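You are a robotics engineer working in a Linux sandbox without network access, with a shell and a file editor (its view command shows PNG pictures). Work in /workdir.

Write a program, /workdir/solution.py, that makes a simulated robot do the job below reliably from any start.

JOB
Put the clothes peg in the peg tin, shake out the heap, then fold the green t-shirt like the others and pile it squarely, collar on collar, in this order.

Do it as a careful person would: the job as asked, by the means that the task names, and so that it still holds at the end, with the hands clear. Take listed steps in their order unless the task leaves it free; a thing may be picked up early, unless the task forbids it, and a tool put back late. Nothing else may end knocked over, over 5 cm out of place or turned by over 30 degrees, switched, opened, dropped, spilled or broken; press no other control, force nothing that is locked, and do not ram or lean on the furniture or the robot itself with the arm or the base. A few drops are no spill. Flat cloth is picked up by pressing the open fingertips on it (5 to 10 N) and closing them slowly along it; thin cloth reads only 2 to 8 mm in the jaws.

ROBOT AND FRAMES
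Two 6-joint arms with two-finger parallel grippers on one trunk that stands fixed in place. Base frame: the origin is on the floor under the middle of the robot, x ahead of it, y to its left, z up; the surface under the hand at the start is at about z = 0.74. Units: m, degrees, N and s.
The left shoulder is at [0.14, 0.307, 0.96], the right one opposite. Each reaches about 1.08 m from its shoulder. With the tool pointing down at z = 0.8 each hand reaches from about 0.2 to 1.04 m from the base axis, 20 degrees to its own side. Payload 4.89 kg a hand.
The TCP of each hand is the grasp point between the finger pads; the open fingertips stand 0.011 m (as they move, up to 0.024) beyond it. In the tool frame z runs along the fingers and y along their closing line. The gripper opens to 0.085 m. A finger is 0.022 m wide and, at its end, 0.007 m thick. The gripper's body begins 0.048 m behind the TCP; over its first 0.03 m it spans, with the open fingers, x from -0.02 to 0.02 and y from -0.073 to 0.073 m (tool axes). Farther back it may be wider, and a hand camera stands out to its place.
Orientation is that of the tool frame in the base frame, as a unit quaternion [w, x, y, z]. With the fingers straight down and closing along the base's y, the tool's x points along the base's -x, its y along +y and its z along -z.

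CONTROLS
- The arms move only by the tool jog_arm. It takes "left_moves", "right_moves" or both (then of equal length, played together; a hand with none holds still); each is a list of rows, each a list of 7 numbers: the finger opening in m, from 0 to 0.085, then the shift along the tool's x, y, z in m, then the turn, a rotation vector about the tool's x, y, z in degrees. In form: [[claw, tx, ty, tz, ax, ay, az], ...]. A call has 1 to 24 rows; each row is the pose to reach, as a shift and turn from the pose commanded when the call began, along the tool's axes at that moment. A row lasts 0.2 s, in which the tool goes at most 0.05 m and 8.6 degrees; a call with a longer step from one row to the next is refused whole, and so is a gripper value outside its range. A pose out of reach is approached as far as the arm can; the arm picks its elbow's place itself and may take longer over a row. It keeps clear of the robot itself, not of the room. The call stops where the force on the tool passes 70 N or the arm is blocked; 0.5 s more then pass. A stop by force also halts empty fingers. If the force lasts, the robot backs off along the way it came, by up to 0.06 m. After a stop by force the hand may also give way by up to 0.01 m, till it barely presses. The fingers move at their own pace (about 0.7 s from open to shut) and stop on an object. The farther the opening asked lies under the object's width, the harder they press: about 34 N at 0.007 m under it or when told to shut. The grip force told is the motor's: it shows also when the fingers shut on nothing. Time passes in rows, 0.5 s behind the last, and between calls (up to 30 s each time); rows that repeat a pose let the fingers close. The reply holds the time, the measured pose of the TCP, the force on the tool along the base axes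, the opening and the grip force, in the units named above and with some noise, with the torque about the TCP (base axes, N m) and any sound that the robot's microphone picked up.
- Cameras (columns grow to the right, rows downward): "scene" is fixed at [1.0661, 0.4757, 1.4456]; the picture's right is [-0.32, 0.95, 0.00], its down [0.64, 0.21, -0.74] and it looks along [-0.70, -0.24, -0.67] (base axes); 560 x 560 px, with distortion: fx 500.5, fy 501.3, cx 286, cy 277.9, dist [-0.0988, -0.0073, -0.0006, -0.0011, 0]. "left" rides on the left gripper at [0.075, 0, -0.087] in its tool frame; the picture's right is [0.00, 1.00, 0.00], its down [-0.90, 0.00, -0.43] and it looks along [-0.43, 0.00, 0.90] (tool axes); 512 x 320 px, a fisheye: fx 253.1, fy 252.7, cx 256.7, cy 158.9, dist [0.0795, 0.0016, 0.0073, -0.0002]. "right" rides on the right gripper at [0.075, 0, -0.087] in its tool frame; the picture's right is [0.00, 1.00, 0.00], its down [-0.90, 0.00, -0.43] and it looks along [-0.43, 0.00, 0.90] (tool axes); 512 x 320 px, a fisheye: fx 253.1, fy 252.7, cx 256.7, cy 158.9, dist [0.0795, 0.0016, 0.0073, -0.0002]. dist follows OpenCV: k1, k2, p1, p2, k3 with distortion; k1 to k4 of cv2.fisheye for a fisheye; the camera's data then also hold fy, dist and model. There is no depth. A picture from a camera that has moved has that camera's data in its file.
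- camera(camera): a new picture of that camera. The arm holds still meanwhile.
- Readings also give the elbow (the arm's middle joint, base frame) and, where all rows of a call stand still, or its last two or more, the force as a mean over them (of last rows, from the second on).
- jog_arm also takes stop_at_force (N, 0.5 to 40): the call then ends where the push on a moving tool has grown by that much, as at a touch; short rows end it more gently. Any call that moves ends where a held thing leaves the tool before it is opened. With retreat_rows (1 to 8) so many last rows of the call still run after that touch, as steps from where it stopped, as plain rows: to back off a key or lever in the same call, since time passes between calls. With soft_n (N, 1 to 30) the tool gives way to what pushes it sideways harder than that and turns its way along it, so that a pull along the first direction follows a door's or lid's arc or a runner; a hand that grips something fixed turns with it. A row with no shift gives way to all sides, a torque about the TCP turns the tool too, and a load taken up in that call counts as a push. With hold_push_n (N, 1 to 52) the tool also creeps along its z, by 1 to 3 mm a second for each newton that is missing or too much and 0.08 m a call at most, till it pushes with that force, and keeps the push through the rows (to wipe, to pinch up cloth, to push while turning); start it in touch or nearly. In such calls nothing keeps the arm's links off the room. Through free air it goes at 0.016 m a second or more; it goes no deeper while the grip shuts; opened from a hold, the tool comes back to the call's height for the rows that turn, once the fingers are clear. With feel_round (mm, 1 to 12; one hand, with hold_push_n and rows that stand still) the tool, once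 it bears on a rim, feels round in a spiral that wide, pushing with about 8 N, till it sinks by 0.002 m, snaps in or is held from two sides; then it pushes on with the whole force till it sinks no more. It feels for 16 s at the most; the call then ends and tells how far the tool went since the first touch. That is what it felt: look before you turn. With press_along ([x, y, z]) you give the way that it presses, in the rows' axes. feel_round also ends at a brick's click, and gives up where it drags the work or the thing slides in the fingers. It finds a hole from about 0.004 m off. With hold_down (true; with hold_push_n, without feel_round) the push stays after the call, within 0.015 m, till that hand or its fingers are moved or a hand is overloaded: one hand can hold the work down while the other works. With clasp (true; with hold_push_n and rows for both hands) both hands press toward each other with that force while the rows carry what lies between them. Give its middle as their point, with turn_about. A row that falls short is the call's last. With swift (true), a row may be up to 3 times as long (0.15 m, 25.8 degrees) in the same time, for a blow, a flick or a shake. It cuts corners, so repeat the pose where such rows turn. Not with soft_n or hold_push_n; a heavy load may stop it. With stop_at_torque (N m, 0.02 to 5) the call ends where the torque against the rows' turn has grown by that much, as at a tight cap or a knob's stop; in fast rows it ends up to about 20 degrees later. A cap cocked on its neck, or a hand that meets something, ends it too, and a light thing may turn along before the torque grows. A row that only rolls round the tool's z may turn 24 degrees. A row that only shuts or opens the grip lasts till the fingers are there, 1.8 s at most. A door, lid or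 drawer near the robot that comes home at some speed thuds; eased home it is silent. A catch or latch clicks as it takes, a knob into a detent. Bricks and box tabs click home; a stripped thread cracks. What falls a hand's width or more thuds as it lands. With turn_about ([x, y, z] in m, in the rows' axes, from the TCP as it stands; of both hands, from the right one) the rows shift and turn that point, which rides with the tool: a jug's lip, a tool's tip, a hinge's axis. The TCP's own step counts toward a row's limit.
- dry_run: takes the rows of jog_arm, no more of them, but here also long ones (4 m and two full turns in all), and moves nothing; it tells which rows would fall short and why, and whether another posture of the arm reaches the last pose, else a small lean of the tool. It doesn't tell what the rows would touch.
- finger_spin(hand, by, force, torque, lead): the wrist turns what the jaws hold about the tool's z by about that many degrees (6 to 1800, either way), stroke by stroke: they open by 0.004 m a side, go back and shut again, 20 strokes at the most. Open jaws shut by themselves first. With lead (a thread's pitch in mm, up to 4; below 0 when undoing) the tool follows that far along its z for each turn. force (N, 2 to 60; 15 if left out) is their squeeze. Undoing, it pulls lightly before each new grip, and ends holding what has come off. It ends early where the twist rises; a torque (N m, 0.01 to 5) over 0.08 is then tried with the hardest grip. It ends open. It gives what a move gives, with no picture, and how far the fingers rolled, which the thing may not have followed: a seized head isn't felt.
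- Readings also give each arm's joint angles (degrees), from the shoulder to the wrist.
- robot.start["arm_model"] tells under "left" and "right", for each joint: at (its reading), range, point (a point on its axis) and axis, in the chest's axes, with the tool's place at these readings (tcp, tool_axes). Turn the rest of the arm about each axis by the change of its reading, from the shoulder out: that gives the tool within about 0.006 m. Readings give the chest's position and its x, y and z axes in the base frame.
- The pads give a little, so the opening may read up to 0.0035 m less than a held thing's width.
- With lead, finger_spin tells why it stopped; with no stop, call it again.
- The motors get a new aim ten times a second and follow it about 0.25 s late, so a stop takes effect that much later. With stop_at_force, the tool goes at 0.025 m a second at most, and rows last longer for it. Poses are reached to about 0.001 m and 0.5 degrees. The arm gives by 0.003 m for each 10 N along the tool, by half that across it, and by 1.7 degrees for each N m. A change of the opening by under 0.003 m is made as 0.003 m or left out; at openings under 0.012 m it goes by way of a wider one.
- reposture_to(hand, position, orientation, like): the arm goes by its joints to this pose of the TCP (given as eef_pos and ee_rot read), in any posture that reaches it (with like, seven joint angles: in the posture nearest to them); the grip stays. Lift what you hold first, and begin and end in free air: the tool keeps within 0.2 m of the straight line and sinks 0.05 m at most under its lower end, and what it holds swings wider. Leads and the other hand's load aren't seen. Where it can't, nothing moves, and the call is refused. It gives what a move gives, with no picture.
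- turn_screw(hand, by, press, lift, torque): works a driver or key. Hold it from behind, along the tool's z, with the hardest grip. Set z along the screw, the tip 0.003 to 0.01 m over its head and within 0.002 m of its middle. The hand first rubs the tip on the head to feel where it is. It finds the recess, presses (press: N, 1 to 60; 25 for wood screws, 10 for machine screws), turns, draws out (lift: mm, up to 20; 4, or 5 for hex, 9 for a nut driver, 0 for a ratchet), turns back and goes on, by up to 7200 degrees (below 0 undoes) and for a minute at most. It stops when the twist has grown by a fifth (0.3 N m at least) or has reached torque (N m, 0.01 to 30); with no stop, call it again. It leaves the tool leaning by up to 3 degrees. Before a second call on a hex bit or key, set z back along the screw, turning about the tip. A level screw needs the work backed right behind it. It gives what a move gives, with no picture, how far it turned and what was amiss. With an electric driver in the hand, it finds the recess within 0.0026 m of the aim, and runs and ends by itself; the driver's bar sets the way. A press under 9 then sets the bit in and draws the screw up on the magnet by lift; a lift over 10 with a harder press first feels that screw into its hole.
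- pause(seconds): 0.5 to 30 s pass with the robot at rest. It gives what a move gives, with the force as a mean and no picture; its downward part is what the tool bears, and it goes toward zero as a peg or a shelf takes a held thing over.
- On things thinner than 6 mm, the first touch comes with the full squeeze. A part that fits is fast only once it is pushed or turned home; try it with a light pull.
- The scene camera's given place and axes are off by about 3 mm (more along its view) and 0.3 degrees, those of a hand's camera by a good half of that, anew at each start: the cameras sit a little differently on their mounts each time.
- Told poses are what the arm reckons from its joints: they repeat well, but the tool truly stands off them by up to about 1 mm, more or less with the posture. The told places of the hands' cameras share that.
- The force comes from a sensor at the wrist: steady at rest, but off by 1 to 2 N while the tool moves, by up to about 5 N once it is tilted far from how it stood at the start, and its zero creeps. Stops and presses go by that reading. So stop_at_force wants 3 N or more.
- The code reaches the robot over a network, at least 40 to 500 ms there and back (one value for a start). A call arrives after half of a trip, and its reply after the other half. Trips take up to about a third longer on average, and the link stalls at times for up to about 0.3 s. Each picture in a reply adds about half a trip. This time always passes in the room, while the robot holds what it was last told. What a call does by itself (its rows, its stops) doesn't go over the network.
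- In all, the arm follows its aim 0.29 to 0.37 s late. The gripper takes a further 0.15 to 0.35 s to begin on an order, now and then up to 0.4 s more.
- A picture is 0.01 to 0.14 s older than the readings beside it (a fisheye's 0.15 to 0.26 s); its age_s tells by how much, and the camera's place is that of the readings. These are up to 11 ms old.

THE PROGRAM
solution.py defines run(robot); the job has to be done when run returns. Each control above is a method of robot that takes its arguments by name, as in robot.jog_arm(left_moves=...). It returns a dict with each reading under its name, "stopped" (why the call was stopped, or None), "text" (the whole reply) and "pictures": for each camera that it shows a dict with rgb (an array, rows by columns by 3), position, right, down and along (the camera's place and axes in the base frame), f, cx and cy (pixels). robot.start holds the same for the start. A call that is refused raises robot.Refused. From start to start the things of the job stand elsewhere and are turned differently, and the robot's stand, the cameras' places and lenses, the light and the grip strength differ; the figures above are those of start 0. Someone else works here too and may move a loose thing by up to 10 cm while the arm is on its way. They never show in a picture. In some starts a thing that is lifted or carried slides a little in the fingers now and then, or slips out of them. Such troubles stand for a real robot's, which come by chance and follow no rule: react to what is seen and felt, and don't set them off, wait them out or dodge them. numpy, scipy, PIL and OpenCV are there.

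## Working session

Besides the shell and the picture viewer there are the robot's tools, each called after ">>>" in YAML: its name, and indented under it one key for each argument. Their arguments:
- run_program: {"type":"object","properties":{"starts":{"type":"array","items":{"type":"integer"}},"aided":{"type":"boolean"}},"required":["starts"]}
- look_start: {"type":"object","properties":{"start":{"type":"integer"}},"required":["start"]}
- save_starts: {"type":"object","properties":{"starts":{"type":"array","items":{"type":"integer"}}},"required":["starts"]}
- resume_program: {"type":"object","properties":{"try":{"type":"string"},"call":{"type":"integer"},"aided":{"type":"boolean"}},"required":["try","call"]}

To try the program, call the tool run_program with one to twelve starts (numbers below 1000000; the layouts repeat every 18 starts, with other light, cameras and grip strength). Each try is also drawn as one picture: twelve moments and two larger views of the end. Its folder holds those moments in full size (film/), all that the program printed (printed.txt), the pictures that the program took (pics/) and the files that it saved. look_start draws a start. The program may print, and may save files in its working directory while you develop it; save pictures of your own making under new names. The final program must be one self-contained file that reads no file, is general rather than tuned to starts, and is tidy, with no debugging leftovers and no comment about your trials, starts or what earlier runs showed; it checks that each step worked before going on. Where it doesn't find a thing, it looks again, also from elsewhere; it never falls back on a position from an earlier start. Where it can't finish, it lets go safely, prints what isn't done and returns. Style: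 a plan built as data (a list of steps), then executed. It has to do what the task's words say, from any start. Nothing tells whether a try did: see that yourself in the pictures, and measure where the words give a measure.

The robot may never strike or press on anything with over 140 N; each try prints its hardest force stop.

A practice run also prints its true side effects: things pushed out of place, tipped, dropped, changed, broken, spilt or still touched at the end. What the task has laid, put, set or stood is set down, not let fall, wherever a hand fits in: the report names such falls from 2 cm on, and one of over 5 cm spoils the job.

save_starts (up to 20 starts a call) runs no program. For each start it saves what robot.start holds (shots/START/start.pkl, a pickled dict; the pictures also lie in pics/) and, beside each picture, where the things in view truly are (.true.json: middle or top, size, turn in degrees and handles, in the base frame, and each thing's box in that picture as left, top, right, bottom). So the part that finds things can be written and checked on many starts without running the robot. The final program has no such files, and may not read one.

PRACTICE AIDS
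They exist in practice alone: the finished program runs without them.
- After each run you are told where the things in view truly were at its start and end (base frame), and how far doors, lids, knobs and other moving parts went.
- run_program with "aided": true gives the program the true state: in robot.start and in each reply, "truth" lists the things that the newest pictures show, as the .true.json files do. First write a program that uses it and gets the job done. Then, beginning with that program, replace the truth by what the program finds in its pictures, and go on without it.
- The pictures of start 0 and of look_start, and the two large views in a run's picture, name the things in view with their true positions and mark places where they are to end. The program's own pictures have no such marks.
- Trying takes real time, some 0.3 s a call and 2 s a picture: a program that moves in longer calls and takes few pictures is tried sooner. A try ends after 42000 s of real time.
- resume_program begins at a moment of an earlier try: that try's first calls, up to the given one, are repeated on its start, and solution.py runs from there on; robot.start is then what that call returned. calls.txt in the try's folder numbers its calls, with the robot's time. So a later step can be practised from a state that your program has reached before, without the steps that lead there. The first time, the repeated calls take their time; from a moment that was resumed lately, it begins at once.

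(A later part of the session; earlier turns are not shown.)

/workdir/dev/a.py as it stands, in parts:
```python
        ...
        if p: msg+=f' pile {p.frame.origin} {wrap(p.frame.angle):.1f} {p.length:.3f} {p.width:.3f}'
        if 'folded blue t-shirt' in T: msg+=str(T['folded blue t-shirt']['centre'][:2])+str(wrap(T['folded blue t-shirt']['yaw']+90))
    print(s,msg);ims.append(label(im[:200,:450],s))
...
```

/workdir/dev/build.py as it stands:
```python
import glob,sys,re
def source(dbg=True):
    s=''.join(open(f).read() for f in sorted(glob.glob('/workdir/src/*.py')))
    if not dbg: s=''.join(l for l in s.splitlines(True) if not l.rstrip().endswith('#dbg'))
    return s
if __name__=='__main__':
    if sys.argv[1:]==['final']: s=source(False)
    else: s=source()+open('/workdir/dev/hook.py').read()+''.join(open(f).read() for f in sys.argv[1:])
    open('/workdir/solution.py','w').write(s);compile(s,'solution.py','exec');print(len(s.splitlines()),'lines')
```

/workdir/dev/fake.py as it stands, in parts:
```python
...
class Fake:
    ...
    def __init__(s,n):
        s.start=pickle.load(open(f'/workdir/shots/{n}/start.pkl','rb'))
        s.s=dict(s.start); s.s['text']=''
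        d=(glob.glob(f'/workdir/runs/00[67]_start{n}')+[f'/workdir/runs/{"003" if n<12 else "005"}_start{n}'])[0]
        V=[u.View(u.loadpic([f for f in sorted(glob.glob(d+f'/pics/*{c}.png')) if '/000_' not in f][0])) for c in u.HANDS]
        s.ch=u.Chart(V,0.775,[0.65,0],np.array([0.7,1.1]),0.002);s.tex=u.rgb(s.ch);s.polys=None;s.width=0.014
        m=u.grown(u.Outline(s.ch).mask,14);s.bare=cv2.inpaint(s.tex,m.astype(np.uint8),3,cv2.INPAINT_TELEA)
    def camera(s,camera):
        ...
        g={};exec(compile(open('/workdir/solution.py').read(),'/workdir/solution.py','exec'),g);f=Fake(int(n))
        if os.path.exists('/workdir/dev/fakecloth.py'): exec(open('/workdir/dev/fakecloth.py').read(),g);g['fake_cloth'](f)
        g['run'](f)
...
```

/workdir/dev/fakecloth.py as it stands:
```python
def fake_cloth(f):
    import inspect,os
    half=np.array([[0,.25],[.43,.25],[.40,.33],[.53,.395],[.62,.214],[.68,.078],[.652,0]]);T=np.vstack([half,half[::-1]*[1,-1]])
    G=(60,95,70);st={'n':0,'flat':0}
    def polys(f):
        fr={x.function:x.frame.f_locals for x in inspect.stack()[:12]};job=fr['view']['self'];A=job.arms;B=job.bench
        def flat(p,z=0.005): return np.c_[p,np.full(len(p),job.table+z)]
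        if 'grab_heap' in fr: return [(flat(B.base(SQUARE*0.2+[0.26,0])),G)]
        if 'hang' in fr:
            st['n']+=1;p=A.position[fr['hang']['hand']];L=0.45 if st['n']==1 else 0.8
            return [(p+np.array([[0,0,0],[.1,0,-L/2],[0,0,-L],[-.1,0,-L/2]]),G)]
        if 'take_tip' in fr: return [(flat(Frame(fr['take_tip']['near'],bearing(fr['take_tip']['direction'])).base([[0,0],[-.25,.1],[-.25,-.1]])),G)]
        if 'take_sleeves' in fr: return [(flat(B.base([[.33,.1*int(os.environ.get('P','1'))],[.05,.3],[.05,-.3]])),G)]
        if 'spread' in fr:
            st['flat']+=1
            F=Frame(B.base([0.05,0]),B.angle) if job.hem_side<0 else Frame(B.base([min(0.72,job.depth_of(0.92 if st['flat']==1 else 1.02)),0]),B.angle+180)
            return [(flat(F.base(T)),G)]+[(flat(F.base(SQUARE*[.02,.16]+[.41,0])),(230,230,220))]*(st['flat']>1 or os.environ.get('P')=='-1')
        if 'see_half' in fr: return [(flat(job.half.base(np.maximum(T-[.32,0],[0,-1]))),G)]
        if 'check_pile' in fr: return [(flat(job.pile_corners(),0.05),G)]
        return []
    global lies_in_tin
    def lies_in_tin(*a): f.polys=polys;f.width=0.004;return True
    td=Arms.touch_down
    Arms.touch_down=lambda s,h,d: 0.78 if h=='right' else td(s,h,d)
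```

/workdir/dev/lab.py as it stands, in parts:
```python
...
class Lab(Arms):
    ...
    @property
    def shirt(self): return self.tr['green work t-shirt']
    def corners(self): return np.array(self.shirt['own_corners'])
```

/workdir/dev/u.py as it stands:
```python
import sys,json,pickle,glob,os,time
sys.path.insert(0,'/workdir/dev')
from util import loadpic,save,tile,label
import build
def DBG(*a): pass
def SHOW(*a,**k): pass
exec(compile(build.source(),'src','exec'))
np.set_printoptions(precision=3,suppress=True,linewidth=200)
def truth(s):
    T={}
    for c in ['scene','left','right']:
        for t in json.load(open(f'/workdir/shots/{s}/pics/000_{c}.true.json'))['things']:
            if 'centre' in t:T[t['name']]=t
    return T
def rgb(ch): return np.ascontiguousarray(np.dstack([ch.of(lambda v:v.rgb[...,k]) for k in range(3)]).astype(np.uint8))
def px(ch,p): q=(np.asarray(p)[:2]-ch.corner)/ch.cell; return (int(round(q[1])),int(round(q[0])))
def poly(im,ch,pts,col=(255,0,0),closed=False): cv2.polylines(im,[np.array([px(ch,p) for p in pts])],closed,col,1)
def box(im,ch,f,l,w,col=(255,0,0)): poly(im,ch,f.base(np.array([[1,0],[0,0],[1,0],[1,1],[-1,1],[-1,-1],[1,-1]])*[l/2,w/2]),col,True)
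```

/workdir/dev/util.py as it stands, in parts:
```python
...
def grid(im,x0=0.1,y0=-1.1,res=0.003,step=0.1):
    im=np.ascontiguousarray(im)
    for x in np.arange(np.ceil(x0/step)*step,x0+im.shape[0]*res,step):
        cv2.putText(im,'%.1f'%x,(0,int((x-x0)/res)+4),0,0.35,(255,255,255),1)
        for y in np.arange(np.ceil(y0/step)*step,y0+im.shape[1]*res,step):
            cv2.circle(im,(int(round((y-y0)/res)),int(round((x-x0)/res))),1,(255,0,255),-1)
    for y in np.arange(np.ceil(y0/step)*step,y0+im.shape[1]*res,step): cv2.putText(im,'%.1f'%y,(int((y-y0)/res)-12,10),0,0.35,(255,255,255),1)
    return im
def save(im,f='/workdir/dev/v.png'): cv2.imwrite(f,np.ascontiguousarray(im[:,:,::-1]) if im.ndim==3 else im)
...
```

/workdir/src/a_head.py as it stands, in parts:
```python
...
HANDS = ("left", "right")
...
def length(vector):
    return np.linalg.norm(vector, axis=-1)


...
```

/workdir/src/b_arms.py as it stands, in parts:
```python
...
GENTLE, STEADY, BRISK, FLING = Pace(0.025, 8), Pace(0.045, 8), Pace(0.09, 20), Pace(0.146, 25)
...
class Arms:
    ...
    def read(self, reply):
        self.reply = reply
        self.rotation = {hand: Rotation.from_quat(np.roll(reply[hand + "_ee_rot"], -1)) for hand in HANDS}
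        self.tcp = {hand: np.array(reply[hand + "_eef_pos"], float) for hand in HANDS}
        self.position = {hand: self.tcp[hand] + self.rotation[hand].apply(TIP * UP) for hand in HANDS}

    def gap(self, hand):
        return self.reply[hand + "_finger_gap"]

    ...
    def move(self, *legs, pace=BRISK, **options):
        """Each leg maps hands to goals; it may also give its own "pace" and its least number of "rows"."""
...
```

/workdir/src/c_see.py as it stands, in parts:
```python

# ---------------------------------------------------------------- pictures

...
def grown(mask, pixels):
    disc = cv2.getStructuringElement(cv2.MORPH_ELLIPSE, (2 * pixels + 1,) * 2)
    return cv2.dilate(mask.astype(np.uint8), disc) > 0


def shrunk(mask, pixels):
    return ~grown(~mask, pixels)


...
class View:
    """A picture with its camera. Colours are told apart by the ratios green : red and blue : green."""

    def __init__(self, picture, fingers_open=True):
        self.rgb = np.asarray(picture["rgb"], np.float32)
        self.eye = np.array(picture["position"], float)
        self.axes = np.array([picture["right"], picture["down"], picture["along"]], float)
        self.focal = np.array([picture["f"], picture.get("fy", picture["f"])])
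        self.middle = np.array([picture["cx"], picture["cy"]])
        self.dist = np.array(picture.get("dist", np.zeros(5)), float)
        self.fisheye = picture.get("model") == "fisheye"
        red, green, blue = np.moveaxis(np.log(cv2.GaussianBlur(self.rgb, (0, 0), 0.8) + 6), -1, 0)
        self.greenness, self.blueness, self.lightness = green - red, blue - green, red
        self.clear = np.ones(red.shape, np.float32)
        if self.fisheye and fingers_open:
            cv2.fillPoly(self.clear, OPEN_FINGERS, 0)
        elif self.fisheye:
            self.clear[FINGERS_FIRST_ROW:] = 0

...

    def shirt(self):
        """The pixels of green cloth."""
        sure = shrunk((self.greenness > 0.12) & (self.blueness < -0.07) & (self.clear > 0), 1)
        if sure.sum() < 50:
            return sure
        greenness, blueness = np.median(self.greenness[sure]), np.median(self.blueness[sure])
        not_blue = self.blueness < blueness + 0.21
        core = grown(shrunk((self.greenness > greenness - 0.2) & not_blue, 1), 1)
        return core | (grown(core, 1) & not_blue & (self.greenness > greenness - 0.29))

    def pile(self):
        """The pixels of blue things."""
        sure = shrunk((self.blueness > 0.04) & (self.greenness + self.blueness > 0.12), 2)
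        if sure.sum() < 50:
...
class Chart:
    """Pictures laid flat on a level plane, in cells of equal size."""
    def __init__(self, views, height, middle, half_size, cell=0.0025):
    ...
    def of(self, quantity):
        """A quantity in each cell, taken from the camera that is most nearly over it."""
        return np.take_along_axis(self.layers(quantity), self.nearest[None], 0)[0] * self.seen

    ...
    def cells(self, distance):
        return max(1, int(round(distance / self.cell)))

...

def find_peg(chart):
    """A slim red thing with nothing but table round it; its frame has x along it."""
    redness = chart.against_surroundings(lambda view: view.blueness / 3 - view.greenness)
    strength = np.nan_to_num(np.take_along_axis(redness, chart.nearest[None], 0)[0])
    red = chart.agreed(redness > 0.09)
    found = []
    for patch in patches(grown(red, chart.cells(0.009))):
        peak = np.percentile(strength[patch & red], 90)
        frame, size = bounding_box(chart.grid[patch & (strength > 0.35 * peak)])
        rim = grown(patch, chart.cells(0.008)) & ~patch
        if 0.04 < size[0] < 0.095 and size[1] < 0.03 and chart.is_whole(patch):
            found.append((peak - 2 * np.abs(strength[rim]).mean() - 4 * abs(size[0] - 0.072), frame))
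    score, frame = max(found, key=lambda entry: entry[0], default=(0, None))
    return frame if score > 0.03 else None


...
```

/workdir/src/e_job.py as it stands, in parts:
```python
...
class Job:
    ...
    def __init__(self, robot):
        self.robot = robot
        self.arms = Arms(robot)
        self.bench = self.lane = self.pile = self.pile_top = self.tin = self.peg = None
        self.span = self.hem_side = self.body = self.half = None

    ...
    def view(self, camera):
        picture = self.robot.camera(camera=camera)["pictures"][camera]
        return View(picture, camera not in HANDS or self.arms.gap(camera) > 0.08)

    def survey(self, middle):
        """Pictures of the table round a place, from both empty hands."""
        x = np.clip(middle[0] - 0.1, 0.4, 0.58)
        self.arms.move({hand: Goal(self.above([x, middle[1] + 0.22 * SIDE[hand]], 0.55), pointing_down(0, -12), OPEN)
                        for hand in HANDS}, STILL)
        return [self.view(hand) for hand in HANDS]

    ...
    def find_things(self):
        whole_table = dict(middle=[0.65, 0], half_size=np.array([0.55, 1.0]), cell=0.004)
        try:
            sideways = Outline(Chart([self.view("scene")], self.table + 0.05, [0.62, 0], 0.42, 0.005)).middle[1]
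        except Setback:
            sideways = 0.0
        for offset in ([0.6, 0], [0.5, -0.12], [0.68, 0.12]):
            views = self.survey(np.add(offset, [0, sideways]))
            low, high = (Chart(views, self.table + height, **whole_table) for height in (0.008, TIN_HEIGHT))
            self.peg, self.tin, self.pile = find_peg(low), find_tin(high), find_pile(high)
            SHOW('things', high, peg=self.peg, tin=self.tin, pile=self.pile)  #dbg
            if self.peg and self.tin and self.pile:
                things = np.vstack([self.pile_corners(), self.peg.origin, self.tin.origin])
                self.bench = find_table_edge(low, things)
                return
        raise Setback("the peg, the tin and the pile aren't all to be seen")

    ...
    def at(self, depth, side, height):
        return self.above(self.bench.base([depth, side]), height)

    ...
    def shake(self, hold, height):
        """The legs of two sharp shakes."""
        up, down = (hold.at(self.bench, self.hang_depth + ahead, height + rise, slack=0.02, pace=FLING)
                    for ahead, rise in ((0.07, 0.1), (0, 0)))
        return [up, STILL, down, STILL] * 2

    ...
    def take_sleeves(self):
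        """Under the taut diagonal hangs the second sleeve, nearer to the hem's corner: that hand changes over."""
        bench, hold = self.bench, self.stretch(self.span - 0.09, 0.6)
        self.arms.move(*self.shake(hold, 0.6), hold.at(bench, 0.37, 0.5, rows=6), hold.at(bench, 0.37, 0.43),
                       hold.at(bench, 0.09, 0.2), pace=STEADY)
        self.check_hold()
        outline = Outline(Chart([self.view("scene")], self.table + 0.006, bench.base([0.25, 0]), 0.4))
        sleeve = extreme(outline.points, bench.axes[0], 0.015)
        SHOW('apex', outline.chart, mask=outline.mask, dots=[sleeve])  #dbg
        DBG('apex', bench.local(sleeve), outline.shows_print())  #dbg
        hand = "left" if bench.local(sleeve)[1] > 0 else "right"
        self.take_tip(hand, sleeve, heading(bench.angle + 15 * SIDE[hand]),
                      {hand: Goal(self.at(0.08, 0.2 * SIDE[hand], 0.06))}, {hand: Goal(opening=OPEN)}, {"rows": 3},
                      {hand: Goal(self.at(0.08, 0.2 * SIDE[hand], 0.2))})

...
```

```bash
cd /workdir && python3 - <<'E'
s=open('src/e_job.py').read()
s=s.replace('''        self.arms.move(*self.shake(hold, 0.6), hold.at(bench, 0.37, 0.5, rows=6), hold.at(bench, 0.37, 0.43),
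                       hold.at(bench, 0.09, 0.2), pace=STEADY)
''','''        self.arms.move(*self.shake(hold, 0.6), hold.at(bench, 0.37, 0.52, rows=6))
        self.view("scene")  #dbg
        self.arms.move(hold.at(bench, 0.37, 0.44), hold.at(bench, 0.09, 0.2), pace=STEADY)
''')
open('src/e_job.py','w').write(s)
E
python3 dev/build.py; for P in 1 -1; do for s in 0 1 3 5 7 8 14; do P=$P python3 dev/fake.py $s | grep -v ^Done | cut -c1-120; grep "half place" /tmp/fk/log.txt; done; done
```

```text
1207 lines
# 0
 55[   3|119.2] REACH left row 4 [1.11 0.25 0.78] 0.815 90 -36 REACH left row 5 [1.12 0.25 0.78] 0.828 90 -36 REACH left
half place -1 0.0471 [0.39 0.1 ] 65.0 [ 0 10 12  1] [0.039 0.041 0.041 0.06 ]
# 1

half place -1 0.0408 [0.57 0.02] 40.0 [12 25  0 10] [0.032 0.036 0.036 0.054]
Setback in 'take it by its sleeves': the green t-shirt isn't in view
Setback in 'take it by its sleeves': the green t-shirt isn't in view
Setback in 'take it by its sleeves': the green t-shirt isn't in view
Setback in 'take it by its sleeves': the green t-shirt isn't in view
Setback in 'take it by its sleeves': the green t-shirt isn't in view
Setback in 'take it by its sleeves': the green t-shirt isn't in view
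Setback in 'take it by its sleeves': the green t-shirt isn't in view
Setback in 'take it by its sleeves': the green t-shirt isn't in view
Setback in 'take it by its sleeves': the green t-shirt isn't in view
Not done: take it by its sleeves; lay out its hem; shake it out and spread it; fold it in half; fold its sides under and
# 3
SETBACK the green t-shirt isn't in view
SETBACK the green t-shirt isn't in view
SETBACK the green t-shirt isn't in view
SETBACK the green t-shirt isn't in view
SETBACK the green t-shirt isn't in view
SETBACK the green t-shirt isn't in view
SETBACK the green t-shirt isn't in view
SETBACK the green t-shirt isn't in view
SETBACK the green t-shirt isn't in view
# 5
 55[   3|119.4] REACH left row 5 [1.1  0.25 0.78] 0.813 90 -42 REACH left row 6 [1.11 0.25 0.78] 0.821 90 -42 REACH left
 64[   4|139.8] REACH right row 5 [ 1.05 -0.02  0.78] 0.824 90 -125 REACH right row 6 [ 1.05 -0.02  0.79] 0.818 90 -125 
half place -1 0.0294 [0.41 0.08] 55.0 [10 25 12  0] [0.021 0.031 0.036 0.046]
# 7
 64[   4|138.8] REACH right row 5 [0.96 0.16 0.78] 0.821 90 -126 REACH right row 6 [0.96 0.16 0.79] 0.816 90 -126
half place -1 0.0444 [0.49 0.1 ] 65.0 [12  0 10  1] [0.036 0.04  0.053 0.06 ]
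# 8
 55[   3|118.8] REACH left row 5 [1.1  0.15 0.78] 0.825 90 -0 REACH left row 6 [1.1  0.15 0.79] 0.819 90 -0 REACH left r
half place -1 0.0438 [0.45 0.08] 60.0 [ 0 12 25 10] [0.035 0.04  0.045 0.046]
# 14
 74[   5|159.1] REACH left row 4 [ 0.4  -0.54  1.34] 0.813 90 26 REACH left row 5 [ 0.37 -0.57  1.34] 0.831 90 20 REACH 
 76[   5|163.8] REACH left row 0 [ 0.34 -0.6   1.32] 0.845 90 13 REACH left row 1 [ 0.34 -0.6   1.3 ] 0.840 90 13 REACH 
 78[   5|167.7] REACH left row 0 [ 0.6  -0.56  1.01] 0.849 90 26 REACH left row 1 [ 0.57 -0.56  1.  ] 0.841 90 25 REACH 
half place -1 -0.0011 [0.65 0.06] 30.0 [10  0 12 14] [-0.009 -0.006  0.037  0.048]
# 0
 55[   3|119.4] REACH left row 4 [1.11 0.25 0.78] 0.815 90 -36 REACH left row 5 [1.12 0.25 0.78] 0.828 90 -36 REACH left
half place -1 0.0471 [0.39 0.1 ] 65.0 [ 0 10 12  1] [0.039 0.041 0.041 0.06 ]
# 1

half place -1 0.0408 [0.57 0.02] 40.0 [12 25  0 10] [0.032 0.036 0.036 0.054]
Setback in 'take it by its sleeves': the green t-shirt isn't in view
Setback in 'take it by its sleeves': the green t-shirt isn't in view
Setback in 'take it by its sleeves': the green t-shirt isn't in view
Setback in 'take it by its sleeves': the green t-shirt isn't in view
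Setback in 'take it by its sleeves': the green t-shirt isn't in view
Setback in 'take it by its sleeves': the green t-shirt isn't in view
Setback in 'take it by its sleeves': the green t-shirt isn't in view
Setback in 'take it by its sleeves': the green t-shirt isn't in view
Setback in 'take it by its sleeves': the green t-shirt isn't in view
Not done: take it by its sleeves; lay out its hem; shake it out and spread it; fold it in half; fold its sides under and
# 3
SETBACK the green t-shirt isn't in view
SETBACK the green t-shirt isn't in view
SETBACK the green t-shirt isn't in view
SETBACK the green t-shirt isn't in view
SETBACK the green t-shirt isn't in view
SETBACK the green t-shirt isn't in view
SETBACK the green t-shirt isn't in view
SETBACK the green t-shirt isn't in view
SETBACK the green t-shirt isn't in view
# 5
 55[   4|119.4] REACH left row 5 [1.1  0.25 0.78] 0.813 90 -42 REACH left row 6 [1.11 0.25 0.78] 0.821 90 -42 REACH left
 64[   5|139.8] REACH right row 5 [ 1.05 -0.02  0.78] 0.824 90 -125 REACH right row 6 [ 1.05 -0.02  0.79] 0.818 90 -125 
half place -1 0.0294 [0.41 0.08] 55.0 [10 25 12  0] [0.021 0.031 0.036 0.046]
# 7
 64[   5|138.8] REACH right row 5 [0.96 0.16 0.78] 0.821 90 -126 REACH right row 6 [0.96 0.16 0.79] 0.816 90 -126
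half place -1 0.0444 [0.49 0.1 ] 65.0 [12  0 10  1] [0.036 0.04  0.053 0.06 ]
# 8
 55[   3|119.0] REACH left row 5 [1.1  0.15 0.78] 0.825 90 -0 REACH left row 6 [1.1  0.15 0.79] 0.819 90 -0 REACH left r
half place -1 0.0438 [0.45 0.08] 60.0 [ 0 12 25 10] [0.035 0.04  0.045 0.046]
# 14
 74[   5|159.1] REACH left row 4 [ 0.4  -0.54  1.34] 0.813 90 26 REACH left row 5 [ 0.37 -0.57  1.34] 0.831 90 20 REACH 
 76[   5|163.8] REACH left row 0 [ 0.34 -0.6   1.32] 0.845 90 13 REACH left row 1 [ 0.34 -0.6   1.3 ] 0.840 90 13 REACH 
 78[   5|167.7] REACH left row 0 [ 0.6  -0.56  1.01] 0.849 90 26 REACH left row 1 [ 0.57 -0.56  1.  ] 0.841 90 25 REACH 
half place -1 -0.0011 [0.65 0.06] 30.0 [10  0 12 14] [-0.009 -0.006  0.037  0.048]
```

>>> save_starts:
  starts: [100,101,102,103,104,105,106,107,108,109,110,111,112,113,114,115,116,117,118,119]

```text
shots/100: start.pkl, pics/000_scene.true.json, pics/000_right.true.json, pics/000_left.true.json
shots/101: start.pkl, pics/000_scene.true.json, pics/000_right.true.json, pics/000_left.true.json
shots/102: start.pkl, pics/000_scene.true.json, pics/000_right.true.json, pics/000_left.true.json
shots/103: start.pkl, pics/000_scene.true.json, pics/000_right.true.json, pics/000_left.true.json
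shots/104: start.pkl, pics/000_scene.true.json, pics/000_right.true.json, pics/000_left.true.json
shots/105: start.pkl, pics/000_scene.true.json, pics/000_right.true.json, pics/000_left.true.json
shots/106: start.pkl, pics/000_scene.true.json, pics/000_right.true.json, pics/000_left.true.json
shots/107: start.pkl, pics/000_scene.true.json, pics/000_right.true.json, pics/000_left.true.json
shots/108: start.pkl, pics/000_scene.true.json, pics/000_right.true.json, pics/000_left.true.json
shots/109: start.pkl, pics/000_scene.true.json, pics/000_right.true.json, pics/000_left.true.json
shots/110: start.pkl, pics/000_scene.true.json, pics/000_right.true.json, pics/000_left.true.json
shots/111: start.pkl, pics/000_scene.true.json, pics/000_right.true.json, pics/000_left.true.json
shots/112: start.pkl, pics/000_scene.true.json, pics/000_right.true.json, pics/000_left.true.json
shots/113: start.pkl, pics/000_scene.true.json, pics/000_right.true.json, pics/000_left.true.json
shots/114: start.pkl, pics/000_scene.true.json, pics/000_right.true.json, pics/000_left.true.json
shots/115: start.pkl, pics/000_scene.true.json, pics/000_right.true.json, pics/000_left.true.json
shots/116: start.pkl, pics/000_scene.true.json, pics/000_right.true.json, pics/000_left.true.json
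shots/117: start.pkl, pics/000_scene.true.json, pics/000_right.true.json, pics/000_left.true.json
shots/118: start.pkl, pics/000_scene.true.json, pics/000_right.true.json, pics/000_left.true.json
shots/119: start.pkl, pics/000_scene.true.json, pics/000_right.true.json, pics/000_left.true.json
```

>>> save_starts:
  starts: [120,121,122,123,124,125,126,127,128,129,130,131,132,133,134,135,136,137,138,139]

```text
shots/120: start.pkl, pics/000_scene.true.json, pics/000_right.true.json, pics/000_left.true.json
shots/121: start.pkl, pics/000_scene.true.json, pics/000_right.true.json, pics/000_left.true.json
shots/122: start.pkl, pics/000_scene.true.json, pics/000_right.true.json, pics/000_left.true.json
shots/123: start.pkl, pics/000_scene.true.json, pics/000_right.true.json, pics/000_left.true.json
shots/124: start.pkl, pics/000_scene.true.json, pics/000_right.true.json, pics/000_left.true.json
shots/125: start.pkl, pics/000_scene.true.json, pics/000_right.true.json, pics/000_left.true.json
shots/126: start.pkl, pics/000_scene.true.json, pics/000_right.true.json, pics/000_left.true.json
shots/127: start.pkl, pics/000_scene.true.json, pics/000_right.true.json, pics/000_left.true.json
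shots/128: start.pkl, pics/000_scene.true.json, pics/000_right.true.json, pics/000_left.true.json
shots/129: start.pkl, pics/000_scene.true.json, pics/000_right.true.json, pics/000_left.true.json
shots/130: start.pkl, pics/000_scene.true.json, pics/000_right.true.json, pics/000_left.true.json
shots/131: start.pkl, pics/000_scene.true.json, pics/000_right.true.json, pics/000_left.true.json
shots/132: start.pkl, pics/000_scene.true.json, pics/000_right.true.json, pics/000_left.true.json
shots/133: start.pkl, pics/000_scene.true.json, pics/000_right.true.json, pics/000_left.true.json
shots/134: start.pkl, pics/000_scene.true.json, pics/000_right.true.json, pics/000_left.true.json
shots/135: start.pkl, pics/000_scene.true.json, pics/000_right.true.json, pics/000_left.true.json
shots/136: start.pkl, pics/000_scene.true.json, pics/000_right.true.json, pics/000_left.true.json
shots/137: start.pkl, pics/000_scene.true.json, pics/000_right.true.json, pics/000_left.true.json
shots/138: start.pkl, pics/000_scene.true.json, pics/000_right.true.json, pics/000_left.true.json
shots/139: start.pkl, pics/000_scene.true.json, pics/000_right.true.json, pics/000_left.true.json
```

```bash
cd /workdir/dev && cat > b.py <<'E'
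from u import *
P=np.full((800,900,3),255,np.uint8);rows=[]
def q(g,b): return (int(450+g*450),int(250-b*450))
for t in np.arange(-1,1.01,0.1):
    cv2.line(P,q(t,-2),q(t,2),(220,)*3);cv2.line(P,q(-2,t),q(2,t),(220,)*3);cv2.putText(P,'%.1f'%t,q(t,0.5),0,.35,(0,0,0));cv2.putText(P,'%.1f'%t,q(-1,t),0,.35,(0,0,0))
for s in list(range(18))+list(range(100,140)):
    T=truth(s);T.update({k:v for k,v in truth(s%18).items() if k not in T})
    st=pickle.load(open(f'/workdir/shots/{s}/start.pkl','rb'))
    for c in ('scene','left','right'):
        v=View(st['pictures'][c]);r={}
        h=np.array(T['green work t-shirt']['centre'])
        for k,p in (('s',h),('p',T.get('folded blue t-shirt',{}).get('centre')),('t',h+[0.03,0.19,-0.04])):
            if p is None: continue
            ch=Chart([v],p[2],p[:2],0.1 if k=='p' else 0.04)
            if ch.seen.mean()>0.3: r[k]=[np.median(ch.of(f)[ch.seen]) for f in (lambda v:v.greenness,lambda v:v.blueness)]
        for k,col in (('s',(0,160,0)),('p',(0,0,255)),('t',(200,120,0))):
            if k in r: cv2.circle(P,q(*r[k]),3,col,-1 if c=='scene' else 1)
        if 's' in r and 'p' in r: rows.append(('p',*np.subtract(r['p'],r['s'])))
        if 's' in r and 't' in r: rows.append(('t',*np.subtract(r['t'],r['s'])))
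for k in 'pt': print(k,np.percentile([r[1:] for r in rows if r[0]==k],[0,5,50,95,100],axis=0).T)
save(P)
E
python3 b.py
```

```text
p [[-0.216 -0.209 -0.149 -0.11  -0.079]
 [ 0.336  0.338  0.393  0.482  0.498]]
t [[-0.682 -0.622 -0.479 -0.355 -0.306]
 [-0.59  -0.428 -0.203  0.084  0.219]]
```

View /workdir/dev/v.png

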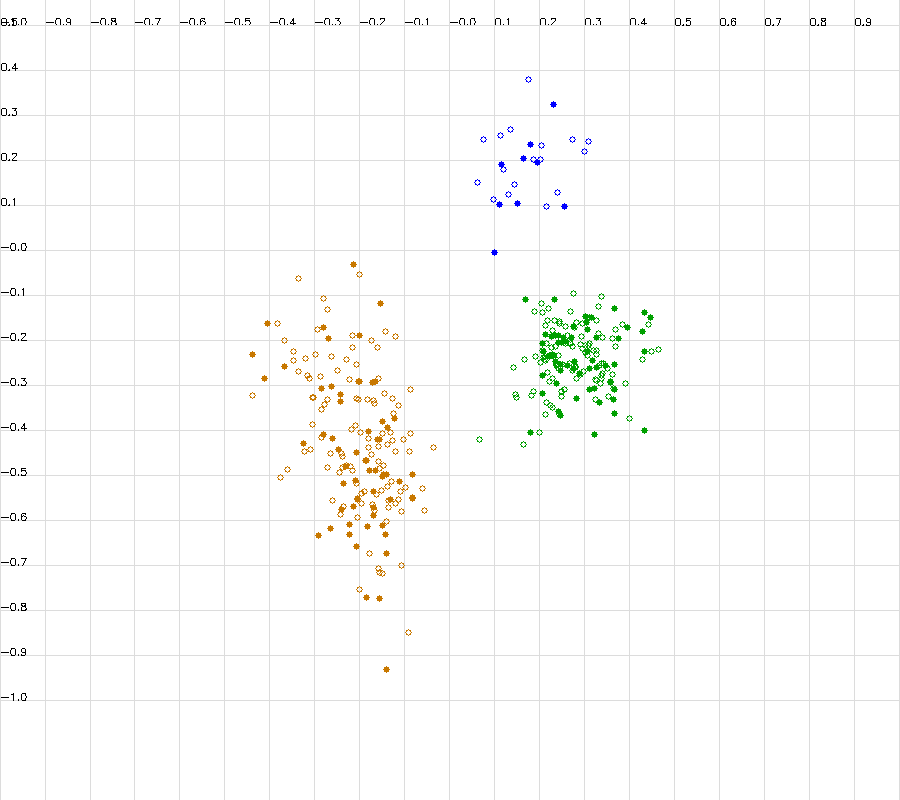

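```bash
cd /workdir && python3 - <<'E'
s=open('src/c_see.py').read()
a=s.index("    def shirt(self):");b=s.index("        if sure.sum() < 50:\n            return sure\n        cool")
s=s[:a]+'''    def shirt(self):
        """The pixels of green cloth."""
        share = (self.greenness - self.tints.table_greenness) / (self.tints.greenness - self.tints.table_greenness)
        not_blue = self.blueness < self.tints.blueness + 0.21
        core = grown(shrunk((share > 0.6) & not_blue, 1), 1)
        return core | (grown(core, 1) & not_blue & (share > 0.4))

    def pile(self):
        """The pixels of blue things."""
        cool = self.greenness + self.blueness
        sure = shrunk((self.blueness > self.tints.blueness + 0.26)
                      & (cool > self.tints.greenness + self.tints.blueness + 0.08), 2)
'''+s[b:]
s=s.replace("            return sure\n        cool = self.greenness + self.blueness\n","            return sure\n")
s=s.replace("def __init__(self, picture, fingers_open=True):\n","def __init__(self, picture, fingers_open=True, tints=None):\n        self.tints = tints\n")
s=s.replace('''def find_peg(chart):''','''Tints = namedtuple("Tints", "greenness blueness table_greenness")


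def find_heap(chart):
    """The greenest spot of a chart, and the colours that the shirt and the table have in its camera."""
    greenness, blueness = chart.of(lambda view: view.greenness), chart.of(lambda view: view.blueness)
    green = np.where(chart.seen, np.minimum(greenness, 0.35) - 1.5 * np.maximum(0, blueness + 0.06), -0.3)
    place = chart.grid.reshape(-1, 2)[cv2.blur(green, (chart.cells(0.13),) * 2).argmax()]
    distance = np.where(chart.seen, length(chart.grid - place), np.inf)
    heap, around = distance < 0.05, np.abs(distance - 0.18) < 0.04
    if not heap.any() or not around.any() or np.median(greenness[heap]) < np.median(greenness[around]) + 0.17:
        return None, None
    return place, Tints(np.median(greenness[heap]), np.median(blueness[heap]), np.median(greenness[around]))


def find_peg(chart):''')
open('src/c_see.py','w').write(s)
s=open('src/e_job.py').read()
s=s.replace("return View(picture, camera not in HANDS or self.arms.gap(camera) > 0.08)","return View(picture, camera not in HANDS or self.arms.gap(camera) > 0.08, self.tints.get(camera))")
s=s.replace("        self.span = self.hem_side","        self.tints = {}\n        self.span = self.hem_side")
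a=s.index("        try:\n            sideways");b=s.index("            low, high = (Chart")
s=s[:a]+'''        heap, self.tints["scene"] = find_heap(Chart([self.view("scene")], self.table + 0.06, [0.7, 0], np.array([0.38, 0.5]), 0.005))
        heap = np.array([0.6, 0.0]) if heap is None else heap
        for offset in ([0.6, 0], [0.5, -0.12], [0.68, 0.12]):
            views = self.survey(np.add(offset, [0, heap[1]]))
            for hand, view in zip(HANDS, views):
                view.tints = self.tints[hand] = find_heap(Chart([view], self.table + 0.06, heap, 0.3, 0.005))[1]
            if not all(view.tints for view in views):
                continue
            self.tints["scene"] = self.tints["scene"] or self.tints["right"]
'''+s[b:]
s=s.replace("the peg, the tin and the pile aren't all to be seen","the heap, the peg, the tin and the pile aren't all to be seen")
open('src/e_job.py','w').write(s)
s=open('dev/fake.py').read()
s=s.replace("        s.ch=u.Chart(","        hp=u.truth(n)['green work t-shirt']['centre'][:2]\n        for v in V: v.tints=u.find_heap(u.Chart([v],0.8,hp,0.3,0.005))[1]\n        s.ch=u.Chart(")
s=s.replace("s.bare=cv2.inpaint(s.tex,m.astype(np.uint8),3,cv2.INPAINT_TELEA)","s.G=np.median(s.tex[u.shrunk(m,30)],0).tolist();s.bare=s.tex.copy();s.bare[m|(u.grown(s.ch.of(u.View.shirt)>.5,4))|((abs(s.ch.grid[...,1]-hp[1])<0.25)&(s.ch.grid[...,0]>hp[0]))]=np.median(s.tex[u.grown(m,5)&~m],0)")
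open('dev/fake.py','w').write(s)
s=open('dev/fakecloth.py').read()
s=s.replace("G=(60,95,70)","G=f.G")
open('dev/fakecloth.py','w').write(s)
E
cd dev && cat > b.py <<'E'
from u import *
R=[]
for s in list(range(18))+list(range(100,140)):
    T=truth(s);st=pickle.load(open(f'/workdir/shots/{s}/start.pkl','rb'))
    p,t=find_heap(Chart([View(st['pictures']['scene'])],0.8,[0.7,0],np.array([0.38,0.5]),0.005))
    R.append([length(p-T['green work t-shirt']['centre'][:2]),*t,t[0]-t[2]])
print(np.percentile(R,[0,50,100],axis=0))
E
python3 b.py; cd ..; python3 dev/build.py; for P in 1; do for s in 0 1 3 5 7 8 14; do P=$P python3 dev/fake.py $s | grep -v ^Done | cut -c1-120; grep "half place" /tmp/fk/log.txt; done; done;  P=-1 python3 dev/fake.py 3 | grep -v ^Done | cut -c1-120; grep "half place" /tmp/fk/log.txt
```

```text
[[ 0.002  0.167 -0.409 -0.396  0.342]
 [ 0.016  0.28  -0.23  -0.172  0.471]
 [ 0.077  0.441 -0.11  -0.055  0.661]]
1225 lines
# 0
 55[   3|119.4] REACH left row 4 [1.11 0.25 0.78] 0.814 90 -36 REACH left row 5 [1.12 0.25 0.78] 0.827 90 -36 REACH left
half place -1 0.0472 [0.39 0.1 ] 65.0 [ 0 10 12  1] [0.039 0.04  0.041 0.06 ]
# 1

half place -1 0.0411 [0.57 0.02] 40.0 [12  0 25 10] [0.033 0.036 0.036 0.054]
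Setback in 'take it by its sleeves': the green t-shirt isn't in view
Setback in 'take it by its sleeves': the green t-shirt isn't in view
Setback in 'take it by its sleeves': the green t-shirt isn't in view
Setback in 'take it by its sleeves': the green t-shirt isn't in view
Setback in 'take it by its sleeves': the green t-shirt isn't in view
Setback in 'take it by its sleeves': the green t-shirt isn't in view
Setback in 'take it by its sleeves': the green t-shirt isn't in view
Setback in 'take it by its sleeves': the green t-shirt isn't in view
Setback in 'take it by its sleeves': the green t-shirt isn't in view
Not done: take it by its sleeves; lay out its hem; shake it out and spread it; fold it in half; fold its sides under and
# 3
SETBACK the green t-shirt isn't in view
SETBACK the green t-shirt isn't in view
SETBACK the green t-shirt isn't in view
SETBACK the green t-shirt isn't in view
SETBACK the green t-shirt isn't in view
SETBACK the green t-shirt isn't in view
SETBACK the green t-shirt isn't in view
SETBACK the green t-shirt isn't in view
SETBACK the green t-shirt isn't in view
# 5
 55[   3|119.2] REACH left row 6 [1.11 0.26 0.78] 0.816 90 -42
 64[   4|139.6] REACH right row 5 [ 1.06 -0.04  0.78] 0.822 90 -123 REACH right row 6 [ 1.06 -0.04  0.79] 0.816 90 -123
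half place -1 0.0324 [0.43 0.06] 50.0 [25 10 12  1] [0.024 0.025 0.027 0.06 ]
# 7
 64[   4|138.8] REACH right row 5 [0.96 0.16 0.78] 0.821 90 -125 REACH right row 6 [0.96 0.16 0.79] 0.815 90 -125
half place -1 0.0445 [0.49 0.1 ] 65.0 [12  0 10  1] [0.036 0.04  0.053 0.06 ]
# 8
 55[   3|118.8] REACH left row 5 [1.1  0.15 0.78] 0.824 90 -0 REACH left row 6 [1.1  0.15 0.79] 0.819 90 -0 REACH left r
half place -1 0.0437 [0.45 0.08] 60.0 [ 0 12 25 10] [0.035 0.04  0.045 0.045]
# 14
 74[   4|159.5] REACH left row 5 [ 0.4  -0.54  1.34] 0.815 90 26 REACH left row 6 [ 0.37 -0.57  1.34] 0.832 90 20 REACH 
 76[   4|164.2] REACH left row 0 [ 0.34 -0.6   1.32] 0.844 90 13 REACH left row 1 [ 0.34 -0.6   1.3 ] 0.839 90 13 REACH 
 78[   4|168.1] REACH left row 0 [ 0.6  -0.56  1.01] 0.848 90 26 REACH left row 1 [ 0.57 -0.56  1.  ] 0.840 90 25 REACH 
half place -1 -0.0011 [0.65 0.06] 30.0 [10  0 12 14] [-0.009 -0.005  0.037  0.046]
Setback in 'take it by its sleeves': the green t-shirt isn't in view
Setback in 'take it by its sleeves': the green t-shirt isn't in view
Setback in 'take it by its sleeves': the green t-shirt isn't in view
Setback in 'take it by its sleeves': the green t-shirt isn't in view
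Setback in 'take it by its sleeves': the green t-shirt isn't in view
Setback in 'take it by its sleeves': the green t-shirt isn't in view
Setback in 'take it by its sleeves': the green t-shirt isn't in view
Setback in 'take it by its sleeves': the green t-shirt isn't in view
Setback in 'take it by its sleeves': the green t-shirt isn't in view
Not done: take it by its sleeves; lay out its hem; shake it out and spread it; fold it in half; fold its sides under and
# 3
SETBACK the green t-shirt isn't in view
SETBACK the green t-shirt isn't in view
SETBACK the green t-shirt isn't in view
SETBACK the green t-shirt isn't in view
SETBACK the green t-shirt isn't in view
SETBACK the green t-shirt isn't in view
SETBACK the green t-shirt isn't in view
SETBACK the green t-shirt isn't in view
SETBACK the green t-shirt isn't in view
```

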